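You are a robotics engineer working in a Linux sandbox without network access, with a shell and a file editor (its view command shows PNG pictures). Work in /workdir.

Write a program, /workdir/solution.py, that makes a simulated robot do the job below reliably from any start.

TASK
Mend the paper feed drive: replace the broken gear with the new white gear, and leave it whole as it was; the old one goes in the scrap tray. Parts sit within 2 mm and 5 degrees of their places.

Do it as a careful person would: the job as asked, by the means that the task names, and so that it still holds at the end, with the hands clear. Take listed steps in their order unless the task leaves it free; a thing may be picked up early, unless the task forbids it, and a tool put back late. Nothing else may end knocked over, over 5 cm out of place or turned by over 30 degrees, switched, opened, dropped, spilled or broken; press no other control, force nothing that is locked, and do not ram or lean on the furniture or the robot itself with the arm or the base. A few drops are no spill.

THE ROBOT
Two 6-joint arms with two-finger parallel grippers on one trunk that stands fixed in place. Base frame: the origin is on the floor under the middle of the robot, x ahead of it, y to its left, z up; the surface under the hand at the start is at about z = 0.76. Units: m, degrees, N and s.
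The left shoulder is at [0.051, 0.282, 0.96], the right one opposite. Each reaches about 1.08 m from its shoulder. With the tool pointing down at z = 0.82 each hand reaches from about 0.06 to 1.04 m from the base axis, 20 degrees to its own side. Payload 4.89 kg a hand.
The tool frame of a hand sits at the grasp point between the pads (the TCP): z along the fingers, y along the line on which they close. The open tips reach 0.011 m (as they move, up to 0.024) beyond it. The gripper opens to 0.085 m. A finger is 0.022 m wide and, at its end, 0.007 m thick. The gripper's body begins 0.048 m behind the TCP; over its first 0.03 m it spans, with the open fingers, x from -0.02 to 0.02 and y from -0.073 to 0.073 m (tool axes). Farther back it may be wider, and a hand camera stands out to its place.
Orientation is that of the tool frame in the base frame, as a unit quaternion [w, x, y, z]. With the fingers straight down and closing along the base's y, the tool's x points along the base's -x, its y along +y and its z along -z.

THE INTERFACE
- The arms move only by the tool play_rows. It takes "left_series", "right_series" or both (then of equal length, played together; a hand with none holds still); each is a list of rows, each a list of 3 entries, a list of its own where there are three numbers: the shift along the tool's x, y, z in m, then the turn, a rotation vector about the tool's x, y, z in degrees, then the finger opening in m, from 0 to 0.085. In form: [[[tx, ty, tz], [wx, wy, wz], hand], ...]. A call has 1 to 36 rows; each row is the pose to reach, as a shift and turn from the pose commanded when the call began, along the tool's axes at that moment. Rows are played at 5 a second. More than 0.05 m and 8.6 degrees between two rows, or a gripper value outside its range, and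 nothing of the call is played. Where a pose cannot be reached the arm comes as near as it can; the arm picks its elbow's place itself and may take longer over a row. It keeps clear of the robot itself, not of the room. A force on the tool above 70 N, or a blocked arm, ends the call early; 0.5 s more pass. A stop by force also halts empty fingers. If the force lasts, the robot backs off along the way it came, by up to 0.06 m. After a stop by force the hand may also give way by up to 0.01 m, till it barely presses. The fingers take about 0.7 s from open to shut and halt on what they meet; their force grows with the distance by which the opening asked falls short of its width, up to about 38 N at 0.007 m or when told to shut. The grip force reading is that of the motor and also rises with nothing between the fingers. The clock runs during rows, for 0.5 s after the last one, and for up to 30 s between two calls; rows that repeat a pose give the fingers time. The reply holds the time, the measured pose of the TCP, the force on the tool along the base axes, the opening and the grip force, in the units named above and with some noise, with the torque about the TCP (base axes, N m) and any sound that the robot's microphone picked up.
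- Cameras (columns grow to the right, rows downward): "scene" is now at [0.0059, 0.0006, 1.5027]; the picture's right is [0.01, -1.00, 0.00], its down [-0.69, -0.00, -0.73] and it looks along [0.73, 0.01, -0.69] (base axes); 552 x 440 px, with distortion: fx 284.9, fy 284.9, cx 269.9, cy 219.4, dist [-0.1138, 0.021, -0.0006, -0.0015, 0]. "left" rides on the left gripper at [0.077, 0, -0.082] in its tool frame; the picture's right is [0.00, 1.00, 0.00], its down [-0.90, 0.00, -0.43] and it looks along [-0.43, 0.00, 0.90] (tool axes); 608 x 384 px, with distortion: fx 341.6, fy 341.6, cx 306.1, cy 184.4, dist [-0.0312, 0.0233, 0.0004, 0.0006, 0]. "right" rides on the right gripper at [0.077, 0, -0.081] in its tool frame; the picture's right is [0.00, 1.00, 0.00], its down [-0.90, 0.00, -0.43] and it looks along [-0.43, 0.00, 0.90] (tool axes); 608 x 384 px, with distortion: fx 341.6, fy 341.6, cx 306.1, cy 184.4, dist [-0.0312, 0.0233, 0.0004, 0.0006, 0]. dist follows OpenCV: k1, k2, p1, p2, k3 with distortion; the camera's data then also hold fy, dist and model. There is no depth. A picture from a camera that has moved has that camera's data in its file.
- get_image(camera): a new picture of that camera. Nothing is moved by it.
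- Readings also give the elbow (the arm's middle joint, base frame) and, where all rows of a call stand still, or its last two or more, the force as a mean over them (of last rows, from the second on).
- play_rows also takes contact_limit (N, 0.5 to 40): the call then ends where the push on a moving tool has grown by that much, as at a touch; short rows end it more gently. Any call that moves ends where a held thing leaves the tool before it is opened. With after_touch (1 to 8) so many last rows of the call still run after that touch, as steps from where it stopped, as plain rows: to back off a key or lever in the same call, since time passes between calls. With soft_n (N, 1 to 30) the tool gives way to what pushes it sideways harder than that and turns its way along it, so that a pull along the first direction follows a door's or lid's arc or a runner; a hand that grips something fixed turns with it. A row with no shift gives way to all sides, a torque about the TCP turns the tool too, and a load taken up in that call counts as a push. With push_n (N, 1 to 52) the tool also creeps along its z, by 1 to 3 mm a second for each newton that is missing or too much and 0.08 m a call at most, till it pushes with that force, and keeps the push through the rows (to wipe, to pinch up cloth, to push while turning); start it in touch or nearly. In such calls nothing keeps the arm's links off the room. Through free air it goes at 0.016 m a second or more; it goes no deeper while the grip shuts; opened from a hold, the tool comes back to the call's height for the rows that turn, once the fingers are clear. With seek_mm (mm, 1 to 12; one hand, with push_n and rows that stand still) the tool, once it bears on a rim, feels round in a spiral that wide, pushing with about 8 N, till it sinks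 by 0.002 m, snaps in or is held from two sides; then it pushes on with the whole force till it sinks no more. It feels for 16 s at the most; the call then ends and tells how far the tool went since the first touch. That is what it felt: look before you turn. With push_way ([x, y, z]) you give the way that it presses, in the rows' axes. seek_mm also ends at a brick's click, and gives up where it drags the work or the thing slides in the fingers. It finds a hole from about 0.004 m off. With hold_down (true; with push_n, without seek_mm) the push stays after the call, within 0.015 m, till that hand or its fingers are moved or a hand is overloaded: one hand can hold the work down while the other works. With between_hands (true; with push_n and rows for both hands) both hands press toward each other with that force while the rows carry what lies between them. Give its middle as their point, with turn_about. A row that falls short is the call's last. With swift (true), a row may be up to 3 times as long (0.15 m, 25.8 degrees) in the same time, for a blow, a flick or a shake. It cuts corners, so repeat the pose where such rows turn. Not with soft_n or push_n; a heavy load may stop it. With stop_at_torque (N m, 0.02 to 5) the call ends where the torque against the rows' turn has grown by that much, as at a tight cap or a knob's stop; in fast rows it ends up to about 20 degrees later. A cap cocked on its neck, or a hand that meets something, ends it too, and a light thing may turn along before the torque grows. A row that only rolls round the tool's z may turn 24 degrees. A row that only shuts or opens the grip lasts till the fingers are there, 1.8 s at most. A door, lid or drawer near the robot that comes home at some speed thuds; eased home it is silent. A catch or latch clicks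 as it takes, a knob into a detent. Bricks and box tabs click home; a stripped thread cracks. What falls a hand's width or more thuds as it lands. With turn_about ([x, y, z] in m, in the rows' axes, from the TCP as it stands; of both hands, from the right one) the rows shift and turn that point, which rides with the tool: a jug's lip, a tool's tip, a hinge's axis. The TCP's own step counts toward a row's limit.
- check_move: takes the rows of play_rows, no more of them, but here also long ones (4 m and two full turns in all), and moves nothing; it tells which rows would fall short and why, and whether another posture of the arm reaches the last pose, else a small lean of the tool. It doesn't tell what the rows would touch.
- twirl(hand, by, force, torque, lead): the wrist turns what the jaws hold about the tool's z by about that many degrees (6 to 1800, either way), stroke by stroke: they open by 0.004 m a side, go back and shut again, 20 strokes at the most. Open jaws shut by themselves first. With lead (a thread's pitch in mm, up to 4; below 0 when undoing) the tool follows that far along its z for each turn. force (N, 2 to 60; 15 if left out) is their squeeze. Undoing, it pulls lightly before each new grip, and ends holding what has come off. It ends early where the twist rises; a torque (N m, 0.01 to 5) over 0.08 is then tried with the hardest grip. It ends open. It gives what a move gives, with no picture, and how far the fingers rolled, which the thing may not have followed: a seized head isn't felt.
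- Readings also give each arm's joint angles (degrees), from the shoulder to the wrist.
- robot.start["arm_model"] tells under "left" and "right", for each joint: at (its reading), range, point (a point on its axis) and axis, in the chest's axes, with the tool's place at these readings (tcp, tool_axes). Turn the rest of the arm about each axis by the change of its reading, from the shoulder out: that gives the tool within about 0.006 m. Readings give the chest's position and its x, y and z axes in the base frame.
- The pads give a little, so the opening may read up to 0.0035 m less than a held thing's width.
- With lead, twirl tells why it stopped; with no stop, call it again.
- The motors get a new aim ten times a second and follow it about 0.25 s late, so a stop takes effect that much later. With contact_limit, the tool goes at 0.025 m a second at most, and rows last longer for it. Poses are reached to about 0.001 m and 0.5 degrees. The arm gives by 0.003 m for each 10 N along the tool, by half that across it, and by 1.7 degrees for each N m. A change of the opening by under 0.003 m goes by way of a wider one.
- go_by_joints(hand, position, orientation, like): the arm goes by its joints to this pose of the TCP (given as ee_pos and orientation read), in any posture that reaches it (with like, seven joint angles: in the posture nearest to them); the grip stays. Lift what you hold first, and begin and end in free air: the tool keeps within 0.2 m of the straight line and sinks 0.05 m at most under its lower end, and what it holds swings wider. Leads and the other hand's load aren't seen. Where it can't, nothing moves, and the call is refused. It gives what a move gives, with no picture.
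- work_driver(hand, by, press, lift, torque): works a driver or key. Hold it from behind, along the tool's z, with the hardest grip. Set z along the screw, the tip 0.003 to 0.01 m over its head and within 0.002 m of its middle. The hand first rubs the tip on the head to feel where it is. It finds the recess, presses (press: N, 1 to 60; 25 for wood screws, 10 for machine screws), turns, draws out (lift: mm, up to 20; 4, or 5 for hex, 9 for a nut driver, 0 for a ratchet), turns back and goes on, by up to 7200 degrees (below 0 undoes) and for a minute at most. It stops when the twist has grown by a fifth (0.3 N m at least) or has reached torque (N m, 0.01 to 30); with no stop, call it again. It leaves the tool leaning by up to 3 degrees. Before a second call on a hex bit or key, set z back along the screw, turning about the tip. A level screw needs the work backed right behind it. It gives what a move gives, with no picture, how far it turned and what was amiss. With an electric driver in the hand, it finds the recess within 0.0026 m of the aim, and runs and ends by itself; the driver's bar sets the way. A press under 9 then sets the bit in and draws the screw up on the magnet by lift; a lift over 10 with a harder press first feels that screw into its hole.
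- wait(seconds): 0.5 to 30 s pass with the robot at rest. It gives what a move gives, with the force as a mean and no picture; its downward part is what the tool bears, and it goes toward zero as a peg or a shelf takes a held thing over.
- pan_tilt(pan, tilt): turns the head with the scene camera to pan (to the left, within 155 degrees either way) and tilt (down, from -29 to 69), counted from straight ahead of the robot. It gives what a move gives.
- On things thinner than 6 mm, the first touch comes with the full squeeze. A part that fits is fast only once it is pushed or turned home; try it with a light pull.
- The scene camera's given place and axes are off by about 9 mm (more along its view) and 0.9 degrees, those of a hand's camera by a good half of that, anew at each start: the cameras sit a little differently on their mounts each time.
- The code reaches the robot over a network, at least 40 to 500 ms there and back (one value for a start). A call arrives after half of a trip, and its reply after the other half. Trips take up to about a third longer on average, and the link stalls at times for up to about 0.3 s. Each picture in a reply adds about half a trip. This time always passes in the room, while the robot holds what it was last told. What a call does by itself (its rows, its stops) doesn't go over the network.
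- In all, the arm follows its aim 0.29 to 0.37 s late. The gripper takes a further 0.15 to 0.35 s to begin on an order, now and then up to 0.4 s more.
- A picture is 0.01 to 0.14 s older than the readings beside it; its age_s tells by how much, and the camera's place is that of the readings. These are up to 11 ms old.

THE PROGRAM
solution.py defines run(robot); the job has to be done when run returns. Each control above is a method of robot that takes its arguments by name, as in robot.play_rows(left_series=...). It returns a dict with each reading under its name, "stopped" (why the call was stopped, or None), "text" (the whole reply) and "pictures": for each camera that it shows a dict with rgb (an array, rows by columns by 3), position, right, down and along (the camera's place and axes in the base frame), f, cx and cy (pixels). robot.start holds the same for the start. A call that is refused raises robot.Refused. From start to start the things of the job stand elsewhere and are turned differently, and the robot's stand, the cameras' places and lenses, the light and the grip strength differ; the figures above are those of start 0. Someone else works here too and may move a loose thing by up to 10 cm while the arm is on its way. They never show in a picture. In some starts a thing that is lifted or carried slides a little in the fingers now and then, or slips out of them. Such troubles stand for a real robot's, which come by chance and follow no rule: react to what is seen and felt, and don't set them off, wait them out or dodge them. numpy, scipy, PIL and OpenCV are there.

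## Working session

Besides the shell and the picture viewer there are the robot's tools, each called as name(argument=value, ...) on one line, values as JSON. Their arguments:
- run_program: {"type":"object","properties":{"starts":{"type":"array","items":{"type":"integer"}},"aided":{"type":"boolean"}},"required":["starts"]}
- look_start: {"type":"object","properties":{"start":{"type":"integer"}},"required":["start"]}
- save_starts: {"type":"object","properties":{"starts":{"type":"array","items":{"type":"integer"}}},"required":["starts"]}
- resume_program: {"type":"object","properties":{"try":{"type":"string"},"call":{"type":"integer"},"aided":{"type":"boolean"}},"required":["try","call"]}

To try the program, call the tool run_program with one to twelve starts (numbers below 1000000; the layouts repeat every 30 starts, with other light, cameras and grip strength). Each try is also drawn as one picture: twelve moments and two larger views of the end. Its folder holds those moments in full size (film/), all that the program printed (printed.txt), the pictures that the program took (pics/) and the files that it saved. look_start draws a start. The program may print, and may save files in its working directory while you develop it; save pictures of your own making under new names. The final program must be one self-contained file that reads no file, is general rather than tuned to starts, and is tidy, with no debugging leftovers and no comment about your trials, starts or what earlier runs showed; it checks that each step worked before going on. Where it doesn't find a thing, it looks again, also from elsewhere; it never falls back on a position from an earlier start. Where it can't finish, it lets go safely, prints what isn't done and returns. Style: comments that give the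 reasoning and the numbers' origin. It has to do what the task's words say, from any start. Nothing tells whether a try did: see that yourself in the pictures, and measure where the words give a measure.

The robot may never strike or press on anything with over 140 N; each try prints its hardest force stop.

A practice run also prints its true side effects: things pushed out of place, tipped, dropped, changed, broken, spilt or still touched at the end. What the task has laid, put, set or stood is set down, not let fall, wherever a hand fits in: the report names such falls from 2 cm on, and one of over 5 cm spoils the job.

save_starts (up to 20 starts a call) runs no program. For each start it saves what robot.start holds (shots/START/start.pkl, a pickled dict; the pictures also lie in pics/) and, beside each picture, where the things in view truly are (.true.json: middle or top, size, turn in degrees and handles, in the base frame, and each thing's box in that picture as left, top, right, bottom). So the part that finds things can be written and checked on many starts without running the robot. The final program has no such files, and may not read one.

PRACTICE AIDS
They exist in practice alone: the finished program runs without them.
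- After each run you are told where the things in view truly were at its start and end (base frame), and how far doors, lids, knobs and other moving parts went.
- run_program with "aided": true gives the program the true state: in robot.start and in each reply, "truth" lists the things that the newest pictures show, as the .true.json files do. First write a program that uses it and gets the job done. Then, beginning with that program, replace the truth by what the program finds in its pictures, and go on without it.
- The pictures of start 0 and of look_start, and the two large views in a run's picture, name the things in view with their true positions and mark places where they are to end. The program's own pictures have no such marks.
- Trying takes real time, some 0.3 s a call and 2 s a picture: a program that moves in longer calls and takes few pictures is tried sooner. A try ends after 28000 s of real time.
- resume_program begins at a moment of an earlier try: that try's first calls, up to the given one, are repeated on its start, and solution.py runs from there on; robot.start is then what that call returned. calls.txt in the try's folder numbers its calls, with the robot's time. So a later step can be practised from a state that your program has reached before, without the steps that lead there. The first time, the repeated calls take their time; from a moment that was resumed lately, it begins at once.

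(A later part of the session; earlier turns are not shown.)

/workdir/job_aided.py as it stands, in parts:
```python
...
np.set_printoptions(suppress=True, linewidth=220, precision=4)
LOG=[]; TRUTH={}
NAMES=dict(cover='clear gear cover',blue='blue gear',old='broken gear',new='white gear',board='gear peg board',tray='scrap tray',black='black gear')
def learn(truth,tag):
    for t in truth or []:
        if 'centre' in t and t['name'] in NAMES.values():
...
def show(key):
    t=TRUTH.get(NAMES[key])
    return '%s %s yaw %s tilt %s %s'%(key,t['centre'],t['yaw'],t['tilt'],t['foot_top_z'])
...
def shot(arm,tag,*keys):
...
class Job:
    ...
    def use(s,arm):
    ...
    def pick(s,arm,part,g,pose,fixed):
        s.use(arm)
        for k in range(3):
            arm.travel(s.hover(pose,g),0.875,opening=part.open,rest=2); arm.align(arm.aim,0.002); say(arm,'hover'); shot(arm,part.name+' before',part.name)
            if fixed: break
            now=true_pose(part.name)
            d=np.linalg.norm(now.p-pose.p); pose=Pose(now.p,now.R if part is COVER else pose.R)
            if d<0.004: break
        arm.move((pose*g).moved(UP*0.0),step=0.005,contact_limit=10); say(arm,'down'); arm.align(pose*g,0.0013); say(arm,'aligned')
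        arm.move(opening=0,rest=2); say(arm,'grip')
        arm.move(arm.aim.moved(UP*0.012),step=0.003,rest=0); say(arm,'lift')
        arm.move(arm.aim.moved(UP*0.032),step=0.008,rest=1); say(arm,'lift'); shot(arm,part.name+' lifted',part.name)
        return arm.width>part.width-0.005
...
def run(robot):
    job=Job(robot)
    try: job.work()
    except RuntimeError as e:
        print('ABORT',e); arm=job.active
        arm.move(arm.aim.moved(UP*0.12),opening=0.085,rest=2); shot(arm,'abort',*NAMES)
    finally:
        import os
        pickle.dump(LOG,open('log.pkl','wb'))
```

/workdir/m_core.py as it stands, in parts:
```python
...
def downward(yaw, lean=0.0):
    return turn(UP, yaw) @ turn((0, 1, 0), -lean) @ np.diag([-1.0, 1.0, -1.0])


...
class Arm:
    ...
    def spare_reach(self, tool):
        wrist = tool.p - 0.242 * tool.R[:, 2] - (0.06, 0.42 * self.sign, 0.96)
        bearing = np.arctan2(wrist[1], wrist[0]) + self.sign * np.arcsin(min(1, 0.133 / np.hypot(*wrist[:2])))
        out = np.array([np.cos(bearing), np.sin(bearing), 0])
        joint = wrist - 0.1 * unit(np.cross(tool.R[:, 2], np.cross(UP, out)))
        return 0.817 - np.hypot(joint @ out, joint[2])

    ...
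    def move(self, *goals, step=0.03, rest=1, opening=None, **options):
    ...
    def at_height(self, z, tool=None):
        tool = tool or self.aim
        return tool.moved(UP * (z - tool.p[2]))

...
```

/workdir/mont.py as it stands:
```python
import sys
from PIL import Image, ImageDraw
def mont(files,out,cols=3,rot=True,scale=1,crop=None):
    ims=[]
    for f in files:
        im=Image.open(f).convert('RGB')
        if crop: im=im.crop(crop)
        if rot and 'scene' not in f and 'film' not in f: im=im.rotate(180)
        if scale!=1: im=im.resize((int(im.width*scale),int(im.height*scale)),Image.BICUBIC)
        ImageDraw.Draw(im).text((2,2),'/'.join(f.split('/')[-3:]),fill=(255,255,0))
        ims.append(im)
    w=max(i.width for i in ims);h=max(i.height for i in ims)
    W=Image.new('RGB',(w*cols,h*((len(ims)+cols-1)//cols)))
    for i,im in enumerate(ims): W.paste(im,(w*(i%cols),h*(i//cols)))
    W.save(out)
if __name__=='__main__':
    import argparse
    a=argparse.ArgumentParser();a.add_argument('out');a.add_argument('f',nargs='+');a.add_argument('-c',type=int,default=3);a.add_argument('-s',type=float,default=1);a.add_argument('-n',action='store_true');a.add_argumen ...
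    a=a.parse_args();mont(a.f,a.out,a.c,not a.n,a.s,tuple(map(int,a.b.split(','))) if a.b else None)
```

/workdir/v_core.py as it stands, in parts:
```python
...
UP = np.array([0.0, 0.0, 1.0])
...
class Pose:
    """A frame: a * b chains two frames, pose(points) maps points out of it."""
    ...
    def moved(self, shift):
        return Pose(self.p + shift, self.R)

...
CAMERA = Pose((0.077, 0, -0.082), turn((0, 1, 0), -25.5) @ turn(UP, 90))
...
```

View /workdir/pics/a.png

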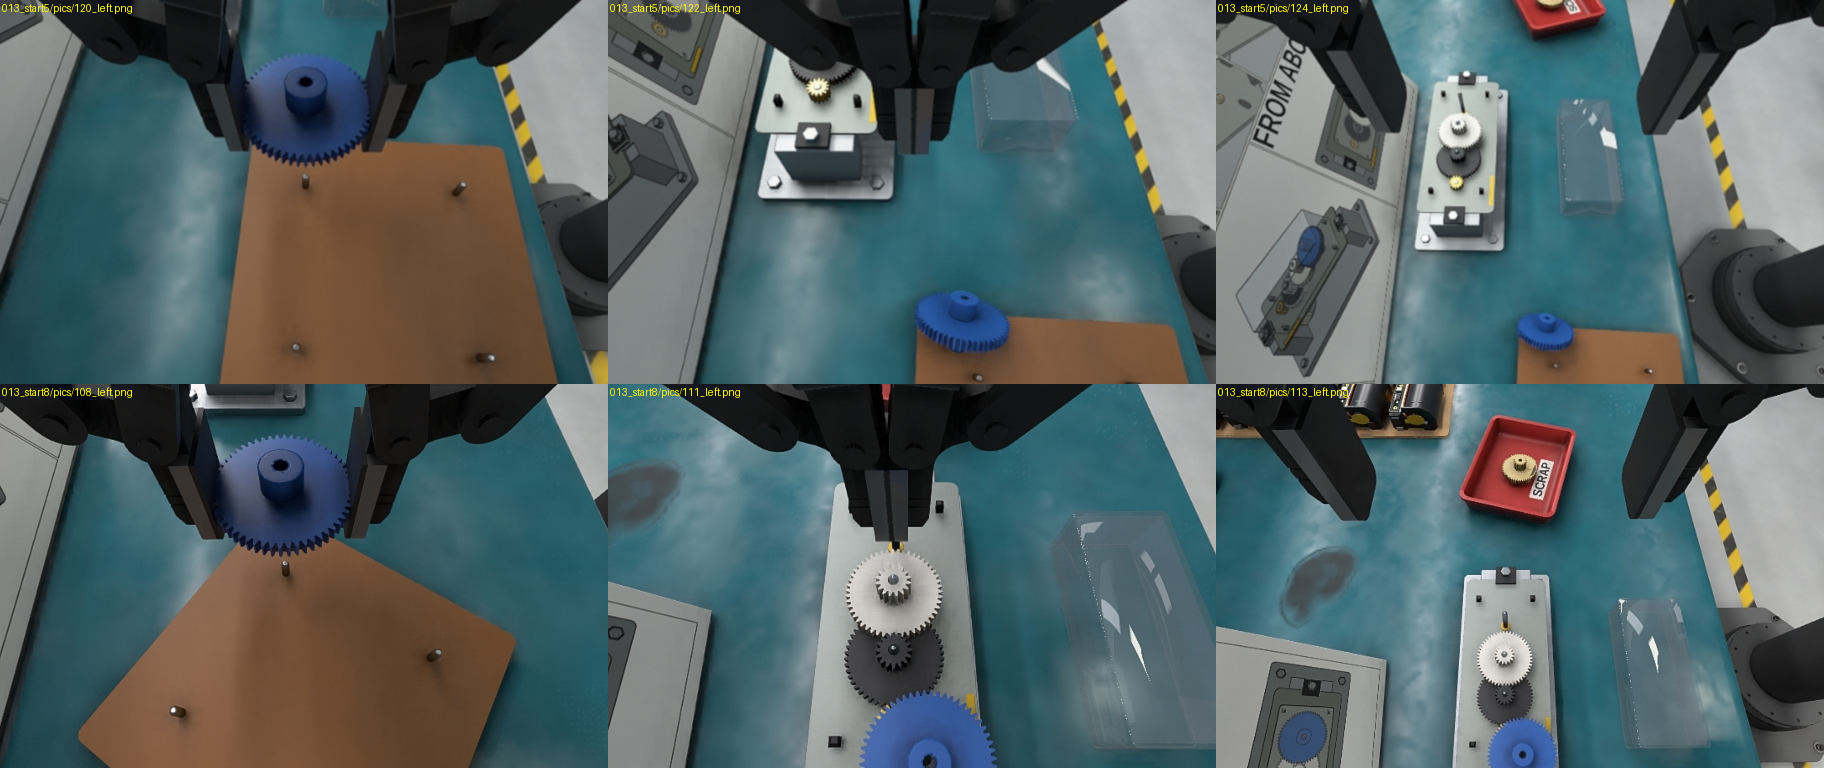

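```bash
cd /workdir && python - <<'E'
s=open('job_aided.py').read()
s=s.replace("LOG=[]; TRUTH={}","LOG=[]; TRUTH={}\nimport builtins\ndef print(*a,**k):\n    with open('debug.txt','a') as f: builtins.print(*a,**k,file=f)")
s=s.replace("""        arm.move(arm.aim.moved(UP*0.12),opening=0.085,rest=2); shot(arm,'abort',*NAMES)""","""        builtins.print('ABORT',job.part.name,show(job.part.name))
        arm.move(arm.aim.moved(UP*0.12),opening=0.085,rest=2); shot(arm,'abort',*NAMES)
        c=np.array(TRUTH[NAMES[job.part.name]]['centre'])
        for yaw in (-90,-30,30):
            R=downward(yaw*arm.sign,0); tool=Pose(c-0.2*(R@CAMERA.R[:,2])-R@CAMERA.p,R)
            tool=arm.at_height(max(tool.p[2],0.885),tool)
            if arm.spare_reach(tool)>0.005: arm.move(tool,rest=2); shot(arm,'fallen '+job.part.name,job.part.name)""")
s=s.replace("        s.use(arm)\n","        s.use(arm); s.part=part\n")
open('job_aided.py','w').write(s)
E
cat v_core.py m_core.py job_aided.py > solution.py && python -c "import solution"
cat > stat.py <<'E'
import sys,re,os
for r in sys.argv[1:]:
    f=r+'/debug.txt' if os.path.exists(r+'/debug.txt') else r+'/printed.txt'
    L=open(f).read().split('\n')
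    out=[r[5:]]
    for l in L:
        m=re.search(r'(\w+) (lifted|carried|ready) .*tilt (\d+).*in hand \[(.*)\]',l)
        if m:
            v=[float(x) for x in m[4].split()]
            if m[2]=='lifted': out.append('|'+m[1]);v0=v
            if abs(v[2]-v0[2])>2 or abs(v[0]-v0[0])>2 or int(m[3])>1 or v[2]>28: out.append(m[2]+' %.0f,%.0f'%(v[0],v[2])+('/t'+m[3] if int(m[3])>1 else ''))
        if 'SEEK' in l: out.append('S')
        if 'MOVED' in l or 'ABORT' in l: out.append(l[:150])
    print(' '.join(out))
E
mv stat.py stats1.py
```

```text
(no output)
```

run_program(starts=[11,12,13,14,15,16,17,18,19,30,31,32], aided=true)

```text
start 11: the program ran to its end; ended at 224 s after 127 calls; force stops 0; side effects: none; picture: runs/014_start11/film.png
truly, at the start (base frame, m): black gear middle [0.79, 0.093, 0.81], turned -90.0 degrees; white gear middle [0.708, 0.236, 0.777], turned -79.0 degrees; blue gear middle [0.79, 0.038, 0.816], turned -90.0 degrees; clear gear cover middle [0.79, 0.07, 0.82], turned -90.0 degrees; broken gear middle [0.79, 0.066, 0.814], turned -90.0 degrees; scrap tray top [0.759, -0.228, 0.764], turned -107.0 degrees; scrap tray middle [0.759, -0.228, 0.772], turned -107.0 degrees; gear peg board middle [0.737, 0.281, 0.768], turned -79.0 degrees; printer module middle [0.908, -0.269, 0.779], turned 88.0 degrees; small module board middle [0.927, -0.269, 0.786], turned 88.0 degrees
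truly, at the end (base frame, m): black gear middle [0.79, 0.093, 0.81], turned -90.0 degrees; white gear middle [0.79, 0.067, 0.814], turned -64.0 degrees; blue gear middle [0.79, 0.038, 0.816], turned -89.0 degrees; clear gear cover middle [0.79, 0.07, 0.82], turned -90.0 degrees; broken gear middle [0.758, -0.227, 0.775], turned -93.0 degrees; scrap tray top [0.759, -0.228, 0.764], turned -107.0 degrees; leaflet middle [0.968, 0.251, 0.893], turned -86.0 degrees; gear peg board middle [0.735, 0.28, 0.768], turned -80.0 degrees; scrap tray middle [0.759, -0.228, 0.772], turned -107.0 degrees; printer module middle [0.908, -0.269, 0.779], turned 88.0 degrees; small module board middle [0.927, -0.269, 0.786], turned 88.0 degrees; printer module middle [0.976, -0.27, 0.779], turned 89.0 degrees; green module tray middle [1.18, -0.02, 0.769], turned -90.0 degrees; tested printer module middle [1.192, -0.02, 0.78], turned -92.0 degrees; printer module middle [1.043, -0.269, 0.779], turned 90.0 degrees

start 12: the program ran to its end; ended at 182 s after 112 calls; force stops 0; side effects: none; picture: runs/014_start12/film.png
truly, at the start (base frame, m): black gear middle [0.84, -0.057, 0.81], turned -90.0 degrees; white gear middle [0.748, 0.127, 0.777], turned -103.0 degrees; blue gear middle [0.84, -0.112, 0.816], turned -90.0 degrees; clear gear cover middle [0.84, -0.08, 0.82], turned -90.0 degrees; broken gear middle [0.84, -0.084, 0.814], turned -90.0 degrees; scrap tray top [0.746, -0.056, 0.767], turned -50.0 degrees; gear peg board middle [0.794, 0.156, 0.768], turned -103.0 degrees; scrap tray middle [0.746, -0.056, 0.776], turned -50.0 degrees
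truly, at the end (base frame, m): black gear middle [0.84, -0.057, 0.81], turned -90.0 degrees; white gear middle [0.84, -0.084, 0.814], turned -103.0 degrees; blue gear middle [0.84, -0.112, 0.816], turned -90.0 degrees; clear gear cover middle [0.84, -0.08, 0.82], turned -90.0 degrees; broken gear middle [0.746, -0.055, 0.779], turned -140.0 degrees; scrap tray top [0.746, -0.056, 0.767], turned -50.0 degrees; scrap tray middle [0.746, -0.056, 0.776], turned -50.0 degrees; leaflet middle [1.038, 0.044, 0.893], turned -93.0 degrees; gear peg board middle [0.794, 0.156, 0.768], turned -103.0 degrees; green module tray middle [1.23, -0.17, 0.769], turned -90.0 degrees; printer module middle [1.093, -0.419, 0.779], turned 90.0 degrees

start 13: the program ran to its end; ended at 187 s after 117 calls; force stops 1, the hardest at 70 N; side effects: none; picture: runs/014_start13/film.png
truly, at the start (base frame, m): black gear middle [0.84, 0.143, 0.81], turned -90.0 degrees; white gear middle [0.714, 0.325, 0.777], turned -115.0 degrees; blue gear middle [0.84, 0.088, 0.816], turned -90.0 degrees; clear gear cover middle [0.84, 0.12, 0.82], turned -90.0 degrees; broken gear middle [0.84, 0.116, 0.814], turned -90.0 degrees; scrap tray top [0.736, -0.062, 0.764], turned -68.0 degrees; scrap tray middle [0.736, -0.062, 0.772], turned -68.0 degrees; gear peg board middle [0.765, 0.343, 0.768], turned -115.0 degrees
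truly, at the end (base frame, m): black gear middle [0.84, 0.143, 0.81], turned -89.0 degrees; white gear middle [0.84, 0.116, 0.814], turned -123.0 degrees; blue gear middle [0.84, 0.088, 0.817], turned -88.0 degrees; clear gear cover middle [0.84, 0.12, 0.821], turned -90.0 degrees; broken gear middle [0.736, -0.062, 0.775], turned -68.0 degrees; scrap tray top [0.736, -0.062, 0.764], turned -68.0 degrees; leaflet middle [1.038, 0.245, 0.893], turned -85.0 degrees; scrap tray middle [0.736, -0.062, 0.772], turned -68.0 degrees; gear peg board middle [0.765, 0.343, 0.768], turned -115.0 degrees; printer module middle [0.958, -0.219, 0.779], turned 88.0 degrees; small module board middle [0.977, -0.219, 0.786], turned 88.0 degrees; printer module middle [1.026, -0.22, 0.779], turned 89.0 degrees; green module tray middle [1.23, 0.03, 0.769], turned -90.0 degrees; tested printer module middle [1.242, 0.03, 0.78], turned -92.0 degrees; printer module middle [1.093, -0.219, 0.779], turned 90.0 degrees

start 14: the program ran to its end; ended at 39 s after 28 calls; force stops 0; side effects: none; picture: runs/014_start14/film.png
truly, at the start (base frame, m): black gear middle [0.89, -0.057, 0.81], turned -90.0 degrees; white gear middle [0.749, 0.11, 0.777], turned -117.0 degrees; blue gear middle [0.89, -0.112, 0.816], turned -90.0 degrees; clear gear cover middle [0.89, -0.08, 0.82], turned -90.0 degrees; broken gear middle [0.89, -0.084, 0.814], turned -90.0 degrees; scrap tray top [0.814, -0.284, 0.764], turned -59.0 degrees; scrap tray middle [0.814, -0.284, 0.772], turned -59.0 degrees; gear peg board middle [0.8, 0.127, 0.768], turned -117.0 degrees
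truly, at the end (base frame, m): black gear middle [0.89, -0.057, 0.81], turned -90.0 degrees; white gear middle [0.749, 0.11, 0.777], turned -117.0 degrees; blue gear middle [0.89, -0.112, 0.816], turned -90.0 degrees; clear gear cover middle [0.763, -0.079, 0.778], turned -90.0 degrees; broken gear middle [0.89, -0.084, 0.814], turned -90.0 degrees; scrap tray top [0.814, -0.284, 0.764], turned -59.0 degrees; gear peg board middle [0.8, 0.127, 0.768], turned -117.0 degrees; scrap tray middle [0.814, -0.284, 0.772], turned -59.0 degrees; leaflet middle [1.053, 0.009, 0.893], turned -87.0 degrees; printer module middle [1.008, -0.419, 0.779], turned 88.0 degrees
ABORT cover cover [0.763, -0.079, 0.778] yaw -90.0 tilt 0 [0.76, 0.795]

start 15: the program ran to its end; ended at 199 s after 112 calls; force stops 0; side effects: none; picture: runs/014_start15/film.png
truly, at the start (base frame, m): black gear middle [0.74, -0.007, 0.81], turned -90.0 degrees; white gear middle [0.624, 0.2, 0.777], turned -107.0 degrees; blue gear middle [0.74, -0.062, 0.816], turned -90.0 degrees; clear gear cover middle [0.74, -0.03, 0.82], turned -90.0 degrees; broken gear middle [0.74, -0.034, 0.814], turned -90.0 degrees; scrap tray top [0.648, -0.181, 0.764], turned -65.0 degrees; scrap tray middle [0.648, -0.181, 0.772], turned -65.0 degrees; printer module middle [0.858, -0.369, 0.779], turned 88.0 degrees; gear peg board middle [0.672, 0.225, 0.768], turned -107.0 degrees; small module board middle [0.877, -0.369, 0.786], turned 88.0 degrees; printer module middle [0.859, -0.449, 0.779], turned 88.0 degrees; small module board middle [0.878, -0.45, 0.786], turned 88.0 degrees; printer module middle [0.926, -0.37, 0.779], turned 89.0 degrees
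truly, at the end (base frame, m): black gear middle [0.74, -0.007, 0.81], turned -90.0 degrees; white gear middle [0.74, -0.034, 0.814], turned -104.0 degrees; blue gear middle [0.74, -0.062, 0.816], turned -77.0 degrees; clear gear cover middle [0.74, -0.03, 0.82], turned -90.0 degrees; broken gear middle [0.648, -0.181, 0.775], turned -65.0 degrees; scrap tray top [0.648, -0.181, 0.764], turned -65.0 degrees; scrap tray middle [0.648, -0.181, 0.772], turned -65.0 degrees; leaflet middle [0.933, 0.12, 0.893], turned -93.0 degrees; gear peg board middle [0.672, 0.225, 0.768], turned -106.0 degrees; printer module middle [0.858, -0.369, 0.779], turned 88.0 degrees; small module board middle [0.877, -0.369, 0.786], turned 88.0 degrees; printer module middle [0.926, -0.37, 0.779], turned 89.0 degrees; small module board middle [0.945, -0.371, 0.786], turned 89.0 degrees; green module tray middle [1.13, -0.12, 0.769], turned -90.0 degrees; tested printer module middle [1.142, -0.12, 0.78], turned -92.0 degrees; printer module middle [0.993, -0.369, 0.779], turned 90.0 degrees

start 16: the program ran to its end; ended at 220 s after 118 calls; force stops 1, the hardest at 71 N; side effects: none; picture: runs/014_start16/film.png
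truly, at the start (base frame, m): black gear middle [0.79, 0.043, 0.81], turned -90.0 degrees; white gear middle [0.738, 0.181, 0.777], turned -69.0 degrees; blue gear middle [0.79, -0.012, 0.816], turned -90.0 degrees; clear gear cover middle [0.79, 0.02, 0.82], turned -90.0 degrees; broken gear middle [0.79, 0.016, 0.814], turned -90.0 degrees; scrap tray top [0.699, -0.235, 0.764], turned -90.0 degrees; scrap tray middle [0.699, -0.235, 0.772], turned -90.0 degrees; gear peg board middle [0.76, 0.23, 0.768], turned -69.0 degrees; printer module middle [0.908, -0.319, 0.779], turned 88.0 degrees; small module board middle [0.927, -0.319, 0.786], turned 88.0 degrees
truly, at the end (base frame, m): black gear middle [0.79, 0.043, 0.81], turned -90.0 degrees; white gear middle [0.79, 0.016, 0.814], turned -70.0 degrees; blue gear middle [0.79, -0.012, 0.817], turned -99.0 degrees; clear gear cover middle [0.775, 0.005, 0.828], turned -102.0 degrees; broken gear middle [0.699, -0.234, 0.775], turned -90.0 degrees; scrap tray top [0.699, -0.235, 0.764], turned -90.0 degrees; leaflet middle [0.984, 0.136, 0.893], turned -96.0 degrees; gear peg board middle [0.76, 0.231, 0.768], turned -69.0 degrees; scrap tray middle [0.699, -0.235, 0.772], turned -90.0 degrees; printer module middle [0.908, -0.319, 0.779], turned 88.0 degrees; small module board middle [0.927, -0.319, 0.786], turned 88.0 degrees; printer module middle [0.976, -0.32, 0.779], turned 89.0 degrees; green module tray middle [1.18, -0.07, 0.769], turned -90.0 degrees; tested printer module middle [1.192, -0.07, 0.78], turned -92.0 degrees

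start 17: the program ran to its end; ended at 196 s after 121 calls; force stops 0; side effects: none; picture: runs/014_start17/film.png
truly, at the start (base frame, m): black gear middle [0.84, -0.007, 0.81], turned -90.0 degrees; white gear middle [0.759, 0.108, 0.777], turned -83.0 degrees; blue gear middle [0.84, -0.062, 0.816], turned -90.0 degrees; clear gear cover middle [0.84, -0.03, 0.82], turned -90.0 degrees; broken gear middle [0.84, -0.034, 0.814], turned -90.0 degrees; scrap tray top [0.785, -0.301, 0.764], turned -119.0 degrees; scrap tray middle [0.785, -0.301, 0.772], turned -119.0 degrees; gear peg board middle [0.792, 0.151, 0.768], turned -83.0 degrees; printer module middle [0.958, -0.369, 0.779], turned 88.0 degrees
truly, at the end (base frame, m): black gear middle [0.84, -0.007, 0.81], turned -90.0 degrees; white gear middle [0.84, -0.034, 0.814], turned -82.0 degrees; blue gear middle [0.84, -0.063, 0.816], turned -90.0 degrees; clear gear cover middle [0.84, -0.03, 0.82], turned -90.0 degrees; broken gear middle [0.785, -0.301, 0.775], turned -119.0 degrees; scrap tray top [0.785, -0.301, 0.764], turned -119.0 degrees; gear peg board middle [0.792, 0.151, 0.768], turned -82.0 degrees; leaflet middle [1.012, 0.141, 0.893], turned -87.0 degrees; scrap tray middle [0.785, -0.301, 0.772], turned -119.0 degrees; printer module middle [0.958, -0.369, 0.779], turned 88.0 degrees; printer module middle [1.026, -0.37, 0.779], turned 89.0 degrees; green module tray middle [1.23, -0.12, 0.769], turned -90.0 degrees; tested printer module middle [1.242, -0.12, 0.78], turned -92.0 degrees; printer module middle [1.093, -0.369, 0.779], turned 90.0 degrees

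start 18: the program ran to its end; ended at 203 s after 122 calls; force stops 0; side effects: none; picture: runs/014_start18/film.png
truly, at the start (base frame, m): black gear middle [0.84, -0.007, 0.81], turned -90.0 degrees; white gear middle [0.685, 0.148, 0.777], turned -104.0 degrees; blue gear middle [0.84, -0.062, 0.816], turned -90.0 degrees; clear gear cover middle [0.84, -0.03, 0.82], turned -90.0 degrees; broken gear middle [0.84, -0.034, 0.814], turned -90.0 degrees; scrap tray top [0.794, -0.296, 0.764], turned -121.0 degrees; gear peg board middle [0.731, 0.176, 0.768], turned -104.0 degrees; scrap tray middle [0.794, -0.296, 0.772], turned -121.0 degrees
truly, at the end (base frame, m): black gear middle [0.84, -0.007, 0.81], turned -90.0 degrees; white gear middle [0.84, -0.034, 0.814], turned -104.0 degrees; blue gear middle [0.84, -0.062, 0.816], turned -89.0 degrees; clear gear cover middle [0.84, -0.03, 0.82], turned -90.0 degrees; broken gear middle [0.795, -0.295, 0.775], turned -121.0 degrees; scrap tray top [0.794, -0.296, 0.764], turned -121.0 degrees; leaflet middle [1.004, 0.122, 0.893], turned -84.0 degrees; gear peg board middle [0.732, 0.176, 0.768], turned -104.0 degrees; scrap tray middle [0.794, -0.296, 0.772], turned -121.0 degrees; printer module middle [0.958, -0.369, 0.779], turned 88.0 degrees; printer module middle [1.026, -0.37, 0.779], turned 89.0 degrees; green module tray middle [1.23, -0.12, 0.769], turned -90.0 degrees; tested printer module middle [1.242, -0.12, 0.78], turned -92.0 degrees; printer module middle [1.093, -0.369, 0.779], turned 90.0 degrees

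start 19: the program ran to its end; ended at 188 s after 116 calls; force stops 0; side effects: none; picture: runs/014_start19/film.png
truly, at the start (base frame, m): black gear middle [0.79, 0.043, 0.81], turned -90.0 degrees; white gear middle [0.651, 0.242, 0.777], turned -107.0 degrees; blue gear middle [0.79, -0.012, 0.816], turned -90.0 degrees; clear gear cover middle [0.79, 0.02, 0.82], turned -90.0 degrees; broken gear middle [0.79, 0.016, 0.814], turned -90.0 degrees; scrap tray top [0.685, -0.056, 0.764], turned 103.0 degrees; scrap tray middle [0.685, -0.056, 0.772], turned 103.0 degrees; gear peg board middle [0.698, 0.267, 0.768], turned -107.0 degrees; printer module middle [0.908, -0.319, 0.779], turned 88.0 degrees; small module board middle [0.927, -0.319, 0.786], turned 88.0 degrees; printer module middle [0.909, -0.399, 0.779], turned 88.0 degrees; small module board middle [0.928, -0.4, 0.786], turned 88.0 degrees; printer module middle [0.976, -0.32, 0.779], turned 89.0 degrees; small module board middle [0.995, -0.321, 0.786], turned 89.0 degrees; leaflet middle [0.949, 0.199, 0.893], turned -85.0 degrees
truly, at the end (base frame, m): black gear middle [0.79, 0.043, 0.81], turned -90.0 degrees; white gear middle [0.79, 0.016, 0.814], turned -107.0 degrees; blue gear middle [0.79, -0.012, 0.816], turned -79.0 degrees; clear gear cover middle [0.79, 0.02, 0.82], turned -90.0 degrees; broken gear middle [0.686, -0.055, 0.775], turned -66.0 degrees; scrap tray top [0.685, -0.056, 0.764], turned 103.0 degrees; scrap tray middle [0.685, -0.056, 0.772], turned 103.0 degrees; leaflet middle [0.949, 0.199, 0.893], turned -85.0 degrees; gear peg board middle [0.698, 0.267, 0.768], turned -107.0 degrees; printer module middle [0.908, -0.319, 0.779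], turned 88.0 degrees; small module board middle [0.927, -0.319, 0.786], turned 88.0 degrees; printer module middle [0.976, -0.32, 0.779], turned 89.0 degrees; green module tray middle [1.18, -0.07, 0.769], turned -90.0 degrees; tested printer module middle [1.192, -0.07, 0.78], turned -92.0 degrees; printer module middle [1.043, -0.319, 0.779], turned 90.0 degrees

start 30: the program ran to its end; ended at 207 s after 129 calls; force stops 0; side effects: none; picture: runs/014_start30/film.png
truly, at the start (base frame, m): black gear middle [0.79, 0.043, 0.81], turned -90.0 degrees; white gear middle [0.672, 0.172, 0.777], turned -71.0 degrees; blue gear middle [0.79, -0.012, 0.816], turned -90.0 degrees; clear gear cover middle [0.79, 0.02, 0.82], turned -90.0 degrees; broken gear middle [0.79, 0.016, 0.814], turned -90.0 degrees; scrap tray top [0.721, -0.245, 0.764], turned -92.0 degrees; scrap tray middle [0.721, -0.245, 0.772], turned -92.0 degrees; gear peg board middle [0.695, 0.22, 0.768], turned -71.0 degrees; leaflet middle [0.98, 0.199, 0.893], turned -98.0 degrees; printer module middle [0.908, -0.319, 0.779], turned 88.0 degrees; small module board middle [0.927, -0.319, 0.786], turned 88.0 degrees; printer module middle [0.909, -0.399, 0.779], turned 88.0 degrees; small module board middle [0.928, -0.4, 0.786], turned 88.0 degrees
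truly, at the end (base frame, m): black gear middle [0.79, 0.043, 0.81], turned -90.0 degrees; white gear middle [0.79, 0.017, 0.814], turned -72.0 degrees; blue gear middle [0.79, -0.013, 0.816], turned -90.0 degrees; clear gear cover middle [0.79, 0.02, 0.82], turned -90.0 degrees; broken gear middle [0.721, -0.245, 0.775], turned -92.0 degrees; scrap tray top [0.721, -0.245, 0.764], turned -92.0 degrees; leaflet middle [0.98, 0.199, 0.893], turned -98.0 degrees; gear peg board middle [0.694, 0.219, 0.768], turned -72.0 degrees; scrap tray middle [0.721, -0.245, 0.772], turned -92.0 degrees; printer module middle [0.908, -0.319, 0.779], turned 88.0 degrees; small module board middle [0.927, -0.319, 0.786], turned 88.0 degrees; printer module middle [0.976, -0.32, 0.779], turned 89.0 degrees; green module tray middle [1.18, -0.07, 0.769], turned -90.0 degrees; tested printer module middle [1.192, -0.07, 0.78], turned -92.0 degrees; printer module middle [1.043, -0.319, 0.779], turned 90.0 degrees

start 31: the program ran to its end; ended at 208 s after 113 calls; force stops 0; side effects: none; picture: runs/014_start31/film.png
truly, at the start (base frame, m): black gear middle [0.74, 0.143, 0.81], turned -90.0 degrees; white gear middle [0.669, 0.334, 0.777], turned -68.0 degrees; blue gear middle [0.74, 0.088, 0.816], turned -90.0 degrees; clear gear cover middle [0.74, 0.12, 0.82], turned -90.0 degrees; broken gear middle [0.74, 0.116, 0.814], turned -90.0 degrees; scrap tray top [0.647, -0.141, 0.764], turned -112.0 degrees; scrap tray middle [0.647, -0.141, 0.772], turned -112.0 degrees; gear peg board middle [0.69, 0.384, 0.768], turned -68.0 degrees; printer module middle [0.858, -0.219, 0.779], turned 88.0 degrees
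truly, at the end (base frame, m): black gear middle [0.74, 0.143, 0.81], turned -90.0 degrees; white gear middle [0.74, 0.117, 0.814], turned -68.0 degrees; blue gear middle [0.74, 0.088, 0.816], turned -89.0 degrees; clear gear cover middle [0.74, 0.12, 0.82], turned -90.0 degrees; broken gear middle [0.647, -0.141, 0.775], turned -112.0 degrees; scrap tray top [0.647, -0.141, 0.764], turned -112.0 degrees; leaflet middle [0.934, 0.282, 0.893], turned -92.0 degrees; gear peg board middle [0.69, 0.384, 0.768], turned -68.0 degrees; scrap tray middle [0.647, -0.141, 0.772], turned -112.0 degrees; printer module middle [0.858, -0.219, 0.779], turned 88.0 degrees; printer module middle [0.926, -0.22, 0.779], turned 89.0 degrees; green module tray middle [1.13, 0.03, 0.769], turned -90.0 degrees; tested printer module middle [1.142, 0.03, 0.78], turned -91.0 degrees; printer module middle [0.993, -0.218, 0.779], turned 90.0 degrees

start 32: the program ran to its end; ended at 219 s after 122 calls; force stops 0; side effects: none; picture: runs/014_start32/film.png
truly, at the start (base frame, m): black gear middle [0.84, -0.007, 0.81], turned -90.0 degrees; white gear middle [0.74, 0.186, 0.777], turned -78.0 degrees; blue gear middle [0.84, -0.062, 0.816], turned -90.0 degrees; clear gear cover middle [0.84, -0.03, 0.82], turned -90.0 degrees; broken gear middle [0.84, -0.034, 0.814], turned -90.0 degrees; scrap tray top [0.786, -0.324, 0.764], turned -109.0 degrees; gear peg board middle [0.769, 0.231, 0.768], turned -78.0 degrees; scrap tray middle [0.786, -0.324, 0.772], turned -109.0 degrees
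truly, at the end (base frame, m): black gear middle [0.84, -0.007, 0.81], turned -90.0 degrees; white gear middle [0.84, -0.034, 0.814], turned -79.0 degrees; blue gear middle [0.84, -0.062, 0.816], turned -91.0 degrees; clear gear cover middle [0.84, -0.03, 0.82], turned -90.0 degrees; broken gear middle [0.786, -0.323, 0.775], turned -109.0 degrees; scrap tray top [0.786, -0.324, 0.764], turned -109.0 degrees; leaflet middle [1.031, 0.128, 0.893], turned -97.0 degrees; gear peg board middle [0.771, 0.231, 0.768], turned -78.0 degrees; scrap tray middle [0.786, -0.324, 0.772], turned -109.0 degrees; printer module middle [0.958, -0.369, 0.779], turned 88.0 degrees; small module board middle [0.977, -0.369, 0.786], turned 88.0 degrees; printer module middle [1.026, -0.37, 0.779], turned 89.0 degrees; green module tray middle [1.23, -0.12, 0.769], turned -90.0 degrees; tested printer module middle [1.242, -0.12, 0.78], turned -92.0 degrees; printer module middle [1.093, -0.369, 0.779], turned 90.0 degrees
```

```bash
cd /workdir; python stats1.py runs/014_*
```

```text
014_start11 |cover |blue S |old |new |blue S |cover
014_start12 |cover |blue |old |new |blue |cover
014_start13 |cover |blue |old |new |blue |cover
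014_start14 |cover carried 0,61 ABORT dropped
014_start15 |cover |blue carried -0,21 ready -0,21 |old |new S |blue |cover
014_start16 |cover |blue |old |new |blue |cover lifted 0,22/t3 carried -5,24/t7 ready -10,18
014_start17 |cover |blue |old |new |blue |cover
014_start18 |cover |blue S |old |new |blue |cover
014_start19 |cover |blue carried 1,32 ready 1,31 |old |new S |blue |cover
014_start30 |cover |blue lifted 1,25/t4 carried 1,26/t4 ready 1,26/t4 |old |new |blue |cover carried -1,24 ready -0,24
014_start31 |cover |blue |old |new |blue |cover
014_start32 |cover |blue |old |new |blue S |cover
```

```bash
cd /workdir && grep -n -B3 -A3 "force on\|70 N\|71 N" runs/014_start13/debug.txt | grep -v "changed by" | tail -12 | cut -c1-260; echo; tail -22 runs/014_start16/debug.txt | cut -c1-260; echo; sed -n '/PLAN blue/,/PLAN old/p' runs/014_start30/debug.txt | head -12| cut -c1-260;  echo; sed -n '/PLAN blue/,/PLAN old/p' runs/014_start15/debug.txt | head -12| cut -c1-260; echo; grep -A6 "cover lifted" runs/014_start14/debug.txt | cut -c1-260; grep -h PLAN runs/014_start1[1678]/debug.txt | cut -c1-100
```

```text
105:   l lift t 171.8 p [0.7593 0.1623 0.7933] err [ 3.3 -0.7 -0. ] F [ 0.  -0.2  0.1] T [-0.04  0.01 -0.02] w 0.0544 ['stops so far: 1, the hardest at 70 N']
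106:   l lift t 173.7 p [0.7598 0.1624 0.825 ] err [ 3.8 -0.6 -0.3] F [ 0.1  0.3 -0.8] T [ 0.01 -0.02  0.03] w 0.0544 ['stops so far: 1, the hardest at 70 N']
107-       cover lifted cover [0.76, 0.162, 0.82] yaw -94.0 tilt 0 [0.803, 0.838]  in hand [-0.3  0.5 22. ]
108:   l carry t 176.4 p [0.8443 0.1194 0.8618] err [ 4.3 -0.6 -1.5] F [ 0.2  0.  -0.6] T [-0.01  0.02  0.03] w 0.0544 ['stops so far: 1, the hardest at 70 N']
109-       cover carried cover [0.844, 0.119, 0.857] yaw -90.0 tilt 0 [0.839, 0.875]  in hand [-0.4  0.  22.8]
110:   l ready t 178.8 p [0.8444 0.1194 0.8418] err [ 4.4 -0.6  5. ] F [-1.2  1.1  9.8] T [-0.29  0.29 -0.04] w 0.0544 ['stops so far: 1, the hardest at 70 N']
111-       cover ready cover [0.844, 0.119, 0.837] yaw -90.0 tilt 1 [0.818, 0.856]  in hand [-0.1  0.  23.8]
113-      off [ 3.7 -0.9 12.7]
114:   l open t 183.5 p [0.8438 0.1194 0.8363] err [ 0.1  0.3 -1.2] F [0.  0.  0.1] T [-0.01 -0.02  0.  ] w 0.0766 ['stops so far: 1, the hardest at 70 N']
115-       cover after cover [0.84, 0.12, 0.821] yaw -90.0 tilt 0 [0.803, 0.839]  in hand [ 0.6 -2.2 79.3]
116-       end cover [0.84, 0.12, 0.821] yaw -90.0 tilt 0 [0.803, 0.839]  in hand [  1.4  -1.5 130. ]
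117-       end blue [0.84, 0.088, 0.817] yaw -88.0 tilt 0 [0.803, 0.83]  in hand [-30.6  -1.5 130. ]

PLAN cover back
   l hover t 181.7 p [0.6652 0.0203 0.8259] err [0.2 0.3 0.6] F [-0.9 -0.3  0.4] T [0.01 0.   0.  ] w 0.0766 []
       cover before cover [0.701, -0.017, 0.778] yaw -90.0 tilt 0 [0.76, 0.795]  in hand [-37.2  36.1  65.8]
   l hover t 186.2 p [ 0.7006 -0.0166  0.8251] err [-0.4  0.4 -0.2] F [-0.8  0.5 -1. ] T [0.01 0.   0.  ] w 0.0766 []
       cover before cover [0.701, -0.017, 0.778] yaw -90.0 tilt 0 [0.76, 0.795]  in hand [-0.4  0.4 65.1]
   l down t 189.5 p [ 0.7009 -0.0154  0.789 ] err [0. 0. 0.] F [-1.   0.6  1.2] T [ 0.   -0.13 -0.01] w 0.0761 ['stopped in row 10 (left hand): the force on the tool changed by as much as was asked; the ']
   l aligned t 195.4 p [ 0.701  -0.017   0.7862] err [0.  0.  4.9] F [-12.4   7.1  29.9] T [-0.21 -2.39  0.64] w 0.0781 []
   l grip t 197.3 p [ 0.7021 -0.0175  0.7814] err [ 1.1 -0.5  0.1] F [-3.4  4.2 22.1] T [-0.18 -0.59  0.24] w 0.0544 []
   l lift t 199.3 p [ 0.7007 -0.0177  0.782 ] err [ -0.3  -0.7 -11.3] F [ 0.7 -0.3  0.8] T [-0.04 -0.07  0.02] w 0.0544 []
   l lift t 201.4 p [ 0.7023 -0.0176  0.8141] err [  1.3  -0.6 -11.2] F [ 0.   0.1 -0.9] T [ 0.   -0.01 -0.02] w 0.0544 []
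       cover lifted cover [0.702, -0.017, 0.811] yaw -91.0 tilt 3 [0.792, 0.831]  in hand [ 0.5  1.  22.1]
   l carry t 204.7 p [0.7699 0.016  0.8522] err [0. 0. 0.] F [-4.1  0.1  2.3] T [-0.09  0.05 -0.14] w 0.0599 ['stops so far: 1, the hardest at 71 N', 'stopped in row 8 (left hand): the force on the tool passed its limit at 71 N (the readings']
       cover carried cover [0.768, 0.011, 0.851] yaw -105.0 tilt 7 [0.828, 0.873]  in hand [-5.2  1.4 24.2]
   l ready t 208.5 p [0.7764 0.0259 0.8467] err [-13.6   0.7   8.3] F [-45.4  14.8  21.6] T [-0.6   0.5  -1.56] w 0.068 ['stops so far: 1, the hardest at 71 N']
       cover ready cover [0.772, 0.016, 0.847] yaw -115.0 tilt 1 [0.829, 0.866]  in hand [-9.9 -3.7 17.9]
   l seat t 212.6 p [0.7782 0.031  0.8291] err [-11.8   5.8   7.7] F [-45.3  25.8  19.4] T [-0.79 -0.24 -1.64] w 0.078 ['stops so far: 1, the hardest at 71 N']
      off [-11.8   5.8   2.7]
   l open t 214.6 p [0.7812 0.032  0.8247] err [-8.8  6.8  3.3] F [-34.2  23.9  11.2] T [-0.58 -0.28 -1.31] w 0.0837 ['stops so far: 1, the hardest at 71 N']
       cover after cover [0.781, 0.011, 0.858] yaw -112.0 tilt 30 [0.824, 0.892]  in hand [-15.4  -6.8  45.7]
       end cover [0.775, 0.005, 0.828] yaw -102.0 tilt 21 [0.802, 0.855]  in hand [-21.6 -15.4 116.7]
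       end blue [0.79, -0.012, 0.817] yaw -99.0 tilt 1 [0.803, 0.83]  in hand [-38.7  -0.5 115.7]
       end new [0.79, 0.016, 0.814] yaw -70.0 tilt 0 [0.803, 0.825]  in hand [-10.7  -0.3 115.8]

PLAN blue left lean 0 [ 0.79   -0.0125  0.803 ] 0 -> [0.7433 0.1964 0.766 ] 0
   l hover t 44.8 p [ 0.7901 -0.0115  0.8697] err [ 0.1  1.  -0.4] F [-0.8  0.3  0.4] T [0.02 0.01 0.01] w 0.0572 []
       blue before blue [0.79, -0.012, 0.816] yaw -90.0 tilt 0 [0.803, 0.83]  in hand [-0.2 -0.  66.7]
   l down t 47.6 p [ 0.7911 -0.0131  0.8252] err [ 1.1 -0.6 -0.9] F [ 0.1 -0.3 -0.9] T [ 0.01 -0.03 -0.01] w 0.0572 []
   l aligned t 48.7 p [ 0.7895 -0.013   0.8265] err [-0.5 -0.5  0.4] F [ 0.   0.1 -0.7] T [ 0.   -0.06 -0.01] w 0.0572 []
   l grip t 51.0 p [ 0.7897 -0.0126  0.8267] err [-0.3 -0.1  0.6] F [-0.2  0.3  2.3] T [0.   0.04 0.  ] w 0.0442 []
   l lift t 52.6 p [ 0.79   -0.0123  0.8379] err [ 0.   0.2 -0.2] F [0.  0.1 0.6] T [-0.01 -0.05 -0.01] w 0.0442 []
   l lift t 54.5 p [ 0.79   -0.0115  0.8703] err [0.  1.  0.2] F [ 0.8 -0.2 -0.5] T [-0.01  0.01 -0.02] w 0.0442 []
       blue lifted blue [0.79, -0.011, 0.86] yaw -90.0 tilt 4 [0.845, 0.875]  in hand [ 0.6  0.  25.3]
   l carry t 58.0 p [0.7435 0.1964 0.835 ] err [ 0.2 -0.   1.9] F [ 0.2 -0.1  0.6] T [0.01 0.   0.02] w 0.0442 []
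       blue carried blue [0.744, 0.197, 0.824] yaw -90.0 tilt 4 [0.809, 0.84]  in hand [ 0.7  0.5 26. ]
   l ready t 62.4 p [0.7427 0.1973 0.8065] err [-0.6  0.9  1.4] F [ 0.1 -0.4  0.2] T [ 0.01 -0.03  0.  ] w 0.0442 []

PLAN blue left lean 0 [ 0.74   -0.0625  0.803 ] 0 -> [0.6972 0.1776 0.766 ] 0
   l hover t 48.1 p [ 0.7404 -0.0624  0.8703] err [0.4 0.1 0.2] F [-1.1 -0.9  0.1] T [0.02 0.03 0.01] w 0.0572 []
       blue before blue [0.74, -0.062, 0.816] yaw -90.0 tilt 0 [0.803, 0.83]  in hand [ 0.3 -0.7 67.3]
   l down t 51.3 p [ 0.7402 -0.0624  0.8261] err [ 0.2  0.1 -0. ] F [ 0.4 -0.3  0.1] T [0.   0.01 0.01] w 0.0572 []
   l aligned t 51.3 p [ 0.7402 -0.0624  0.8261] err [ 0.2  0.1 -0. ] F [ 0.4 -0.3  0.1] T [0.   0.01 0.01] w 0.0572 []
   l grip t 53.2 p [ 0.7401 -0.0624  0.8263] err [0.1 0.1 0.2] F [-0.3  0.1  1.5] T [-0.01 -0.04 -0.03] w 0.044 []
   l lift t 55.1 p [ 0.7401 -0.0624  0.8378] err [ 0.1  0.1 -0.3] F [ 0.6 -0.2  0. ] T [-0.03  0.    0.02] w 0.044 []
   l lift t 57.1 p [ 0.7401 -0.0626  0.8703] err [ 0.1 -0.1  0.2] F [ 0.   0.7 -0.2] T [-0.02  0.01 -0.01] w 0.044 []
       blue lifted blue [0.74, -0.062, 0.861] yaw -90.0 tilt 1 [0.847, 0.875]  in hand [ 0.6 -0.2 23.3]
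   l carry t 61.1 p [0.6974 0.1772 0.833 ] err [ 0.2 -0.4 -0.1] F [-0.5  0.1 -0.5] T [0.03 0.01 0.04] w 0.0433 []
       blue carried blue [0.697, 0.177, 0.826] yaw -77.0 tilt 0 [0.812, 0.839]  in hand [-0.2 -0.5 21. ]
   l ready t 66.2 p [0.6972 0.177  0.7999] err [-0.  -0.6 -0.2] F [-0.4 -0.3 -0.4] T [0.   0.   0.04] w 0.0433 []

       cover lifted cover [0.889, -0.079, 0.861] yaw -90.0 tilt 0 [0.843, 0.879]  in hand [-0.7  0.3 24.7]
   r carry t 29.5 p [ 0.7635 -0.0789  0.8208] err [0. 0. 0.] F [ 0.3 -0.2  0.7] T [-0.02  0.02  0.  ] w 0.0001 ['stopped in row 10 (right hand): the held thing left the tool; the commanded pose is now th']
       cover carried cover [0.763, -0.079, 0.778] yaw -90.0 tilt 0 [0.76, 0.795]  in hand [ 0.1  0.7 60.8]
ABORT dropped
       abort cover [0.763, -0.079, 0.778] yaw -90.0 tilt 0 [0.76, 0.795]  in hand [ -1.    2.8 180.1]
       abort blue [0.89, -0.112, 0.816] yaw -90.0 tilt 0 [0.803, 0.83]  in hand [  31.9 -124.4  137.6]
       abort old [0.89, -0.084, 0.814] yaw -90.0 tilt 0 [0.803, 0.825]  in hand [   3.9 -124.4  137.6]
PLAN cover left lean 0 [0.79  0.07  0.802] 0 -> [0.665 0.07  0.76 ] 0
PLAN blue left lean 0 [0.79   0.0375 0.803 ] 0 -> [0.7816 0.2509 0.766 ] 0
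PLAN old right lean 0 [0.79   0.0662 0.803 ] 0 -> [ 0.759 -0.228  0.764] -17
PLAN new right lean 5 [0.706 0.236 0.766] -15 -> [0.79   0.0662 0.803 ] 0
PLAN blue back
PLAN cover back
PLAN cover left lean 0 [0.79  0.02  0.802] 0 -> [0.665 0.02  0.76 ] 0
PLAN blue left lean 0 [ 0.79   -0.0125  0.803 ] 0 -> [0.8091 0.2081 0.766 ] 0
PLAN old left lean 5 [0.79   0.0162 0.803 ] 0 -> [ 0.699 -0.235  0.764] 0
PLAN new left lean 0 [0.738 0.182 0.766] 0 -> [0.79   0.0162 0.803 ] 0
PLAN blue back
PLAN cover back
PLAN cover left lean 5 [ 0.84  -0.03   0.802] 0 -> [ 0.715 -0.03   0.76 ] 0
PLAN blue left lean 10 [ 0.84   -0.0625  0.803 ] 0 -> [0.8343 0.1179 0.766 ] 0
PLAN old right lean 0 [ 0.84   -0.0338  0.803 ] 0 -> [ 0.785 -0.301  0.764] -29
PLAN new right lean 0 [0.759 0.108 0.766] 0 -> [ 0.84   -0.0338  0.803 ] 0
PLAN blue back
PLAN cover back
PLAN cover left lean 5 [ 0.84  -0.03   0.802] 0 -> [ 0.715 -0.03   0.76 ] 0
PLAN blue left lean 10 [ 0.84   -0.0625  0.803 ] 0 -> [0.7587 0.1299 0.766 ] 0
PLAN old right lean 0 [ 0.84   -0.0338  0.803 ] 0 -> [ 0.794 -0.296  0.764] -31
PLAN new right lean 0 [0.686 0.148 0.766] 0 -> [ 0.84   -0.0338  0.803 ] 0
PLAN blue back
PLAN cover back
```

```bash
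cd /workdir && for r in runs/011_* runs/013_* runs/014_*; do f=$r/printed.txt; [ -f $r/debug.txt ] && f=$r/debug.txt; python - $f <<'E'
import sys,re
for l in open(sys.argv[1]):
    m=re.search(r'(\w+) before .*in hand \[(.*)\]',l)
    if m:
        v=[float(x) for x in m[2].split()]
        if abs(v[1])>3 or abs(v[0])>16: print(sys.argv[1],l.strip()[:130])
E
done; grep -h "cover after" runs/014_start1[36]/debug.txt | cut -c1-120;  python mont.py pics/a.png $(ls runs/014_start13/pics/*left.png | tail -7 | head -3) $(ls runs/014_start16/pics/*left.png | tail -7| head -3) -c 3
```

```text
runs/014_start11/debug.txt cover before cover [0.629, 0.001, 0.778] yaw -93.0 tilt 0 [0.76, 0.795]  in hand [-69.3 -34.3  65.7]
runs/014_start13/debug.txt cover before cover [0.756, 0.163, 0.778] yaw -94.0 tilt 0 [0.76, 0.795]  in hand [43.3 40.4 66.5]
runs/014_start16/debug.txt cover before cover [0.701, -0.017, 0.778] yaw -90.0 tilt 0 [0.76, 0.795]  in hand [-37.2  36.1  65.8]
       cover after cover [0.715, 0.12, 0.778] yaw -90.0 tilt 0 [0.76, 0.795]  in hand [-0.4  0.5 67.9]
       cover after cover [0.84, 0.12, 0.821] yaw -90.0 tilt 0 [0.803, 0.839]  in hand [ 0.6 -2.2 79.3]
       cover after cover [0.665, 0.02, 0.778] yaw -90.0 tilt 0 [0.76, 0.795]  in hand [ 0.3 -1.4 68.3]
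       cover after cover [0.781, 0.011, 0.858] yaw -112.0 tilt 30 [0.824, 0.892]  in hand [-15.4  -6.8  45.7]
```

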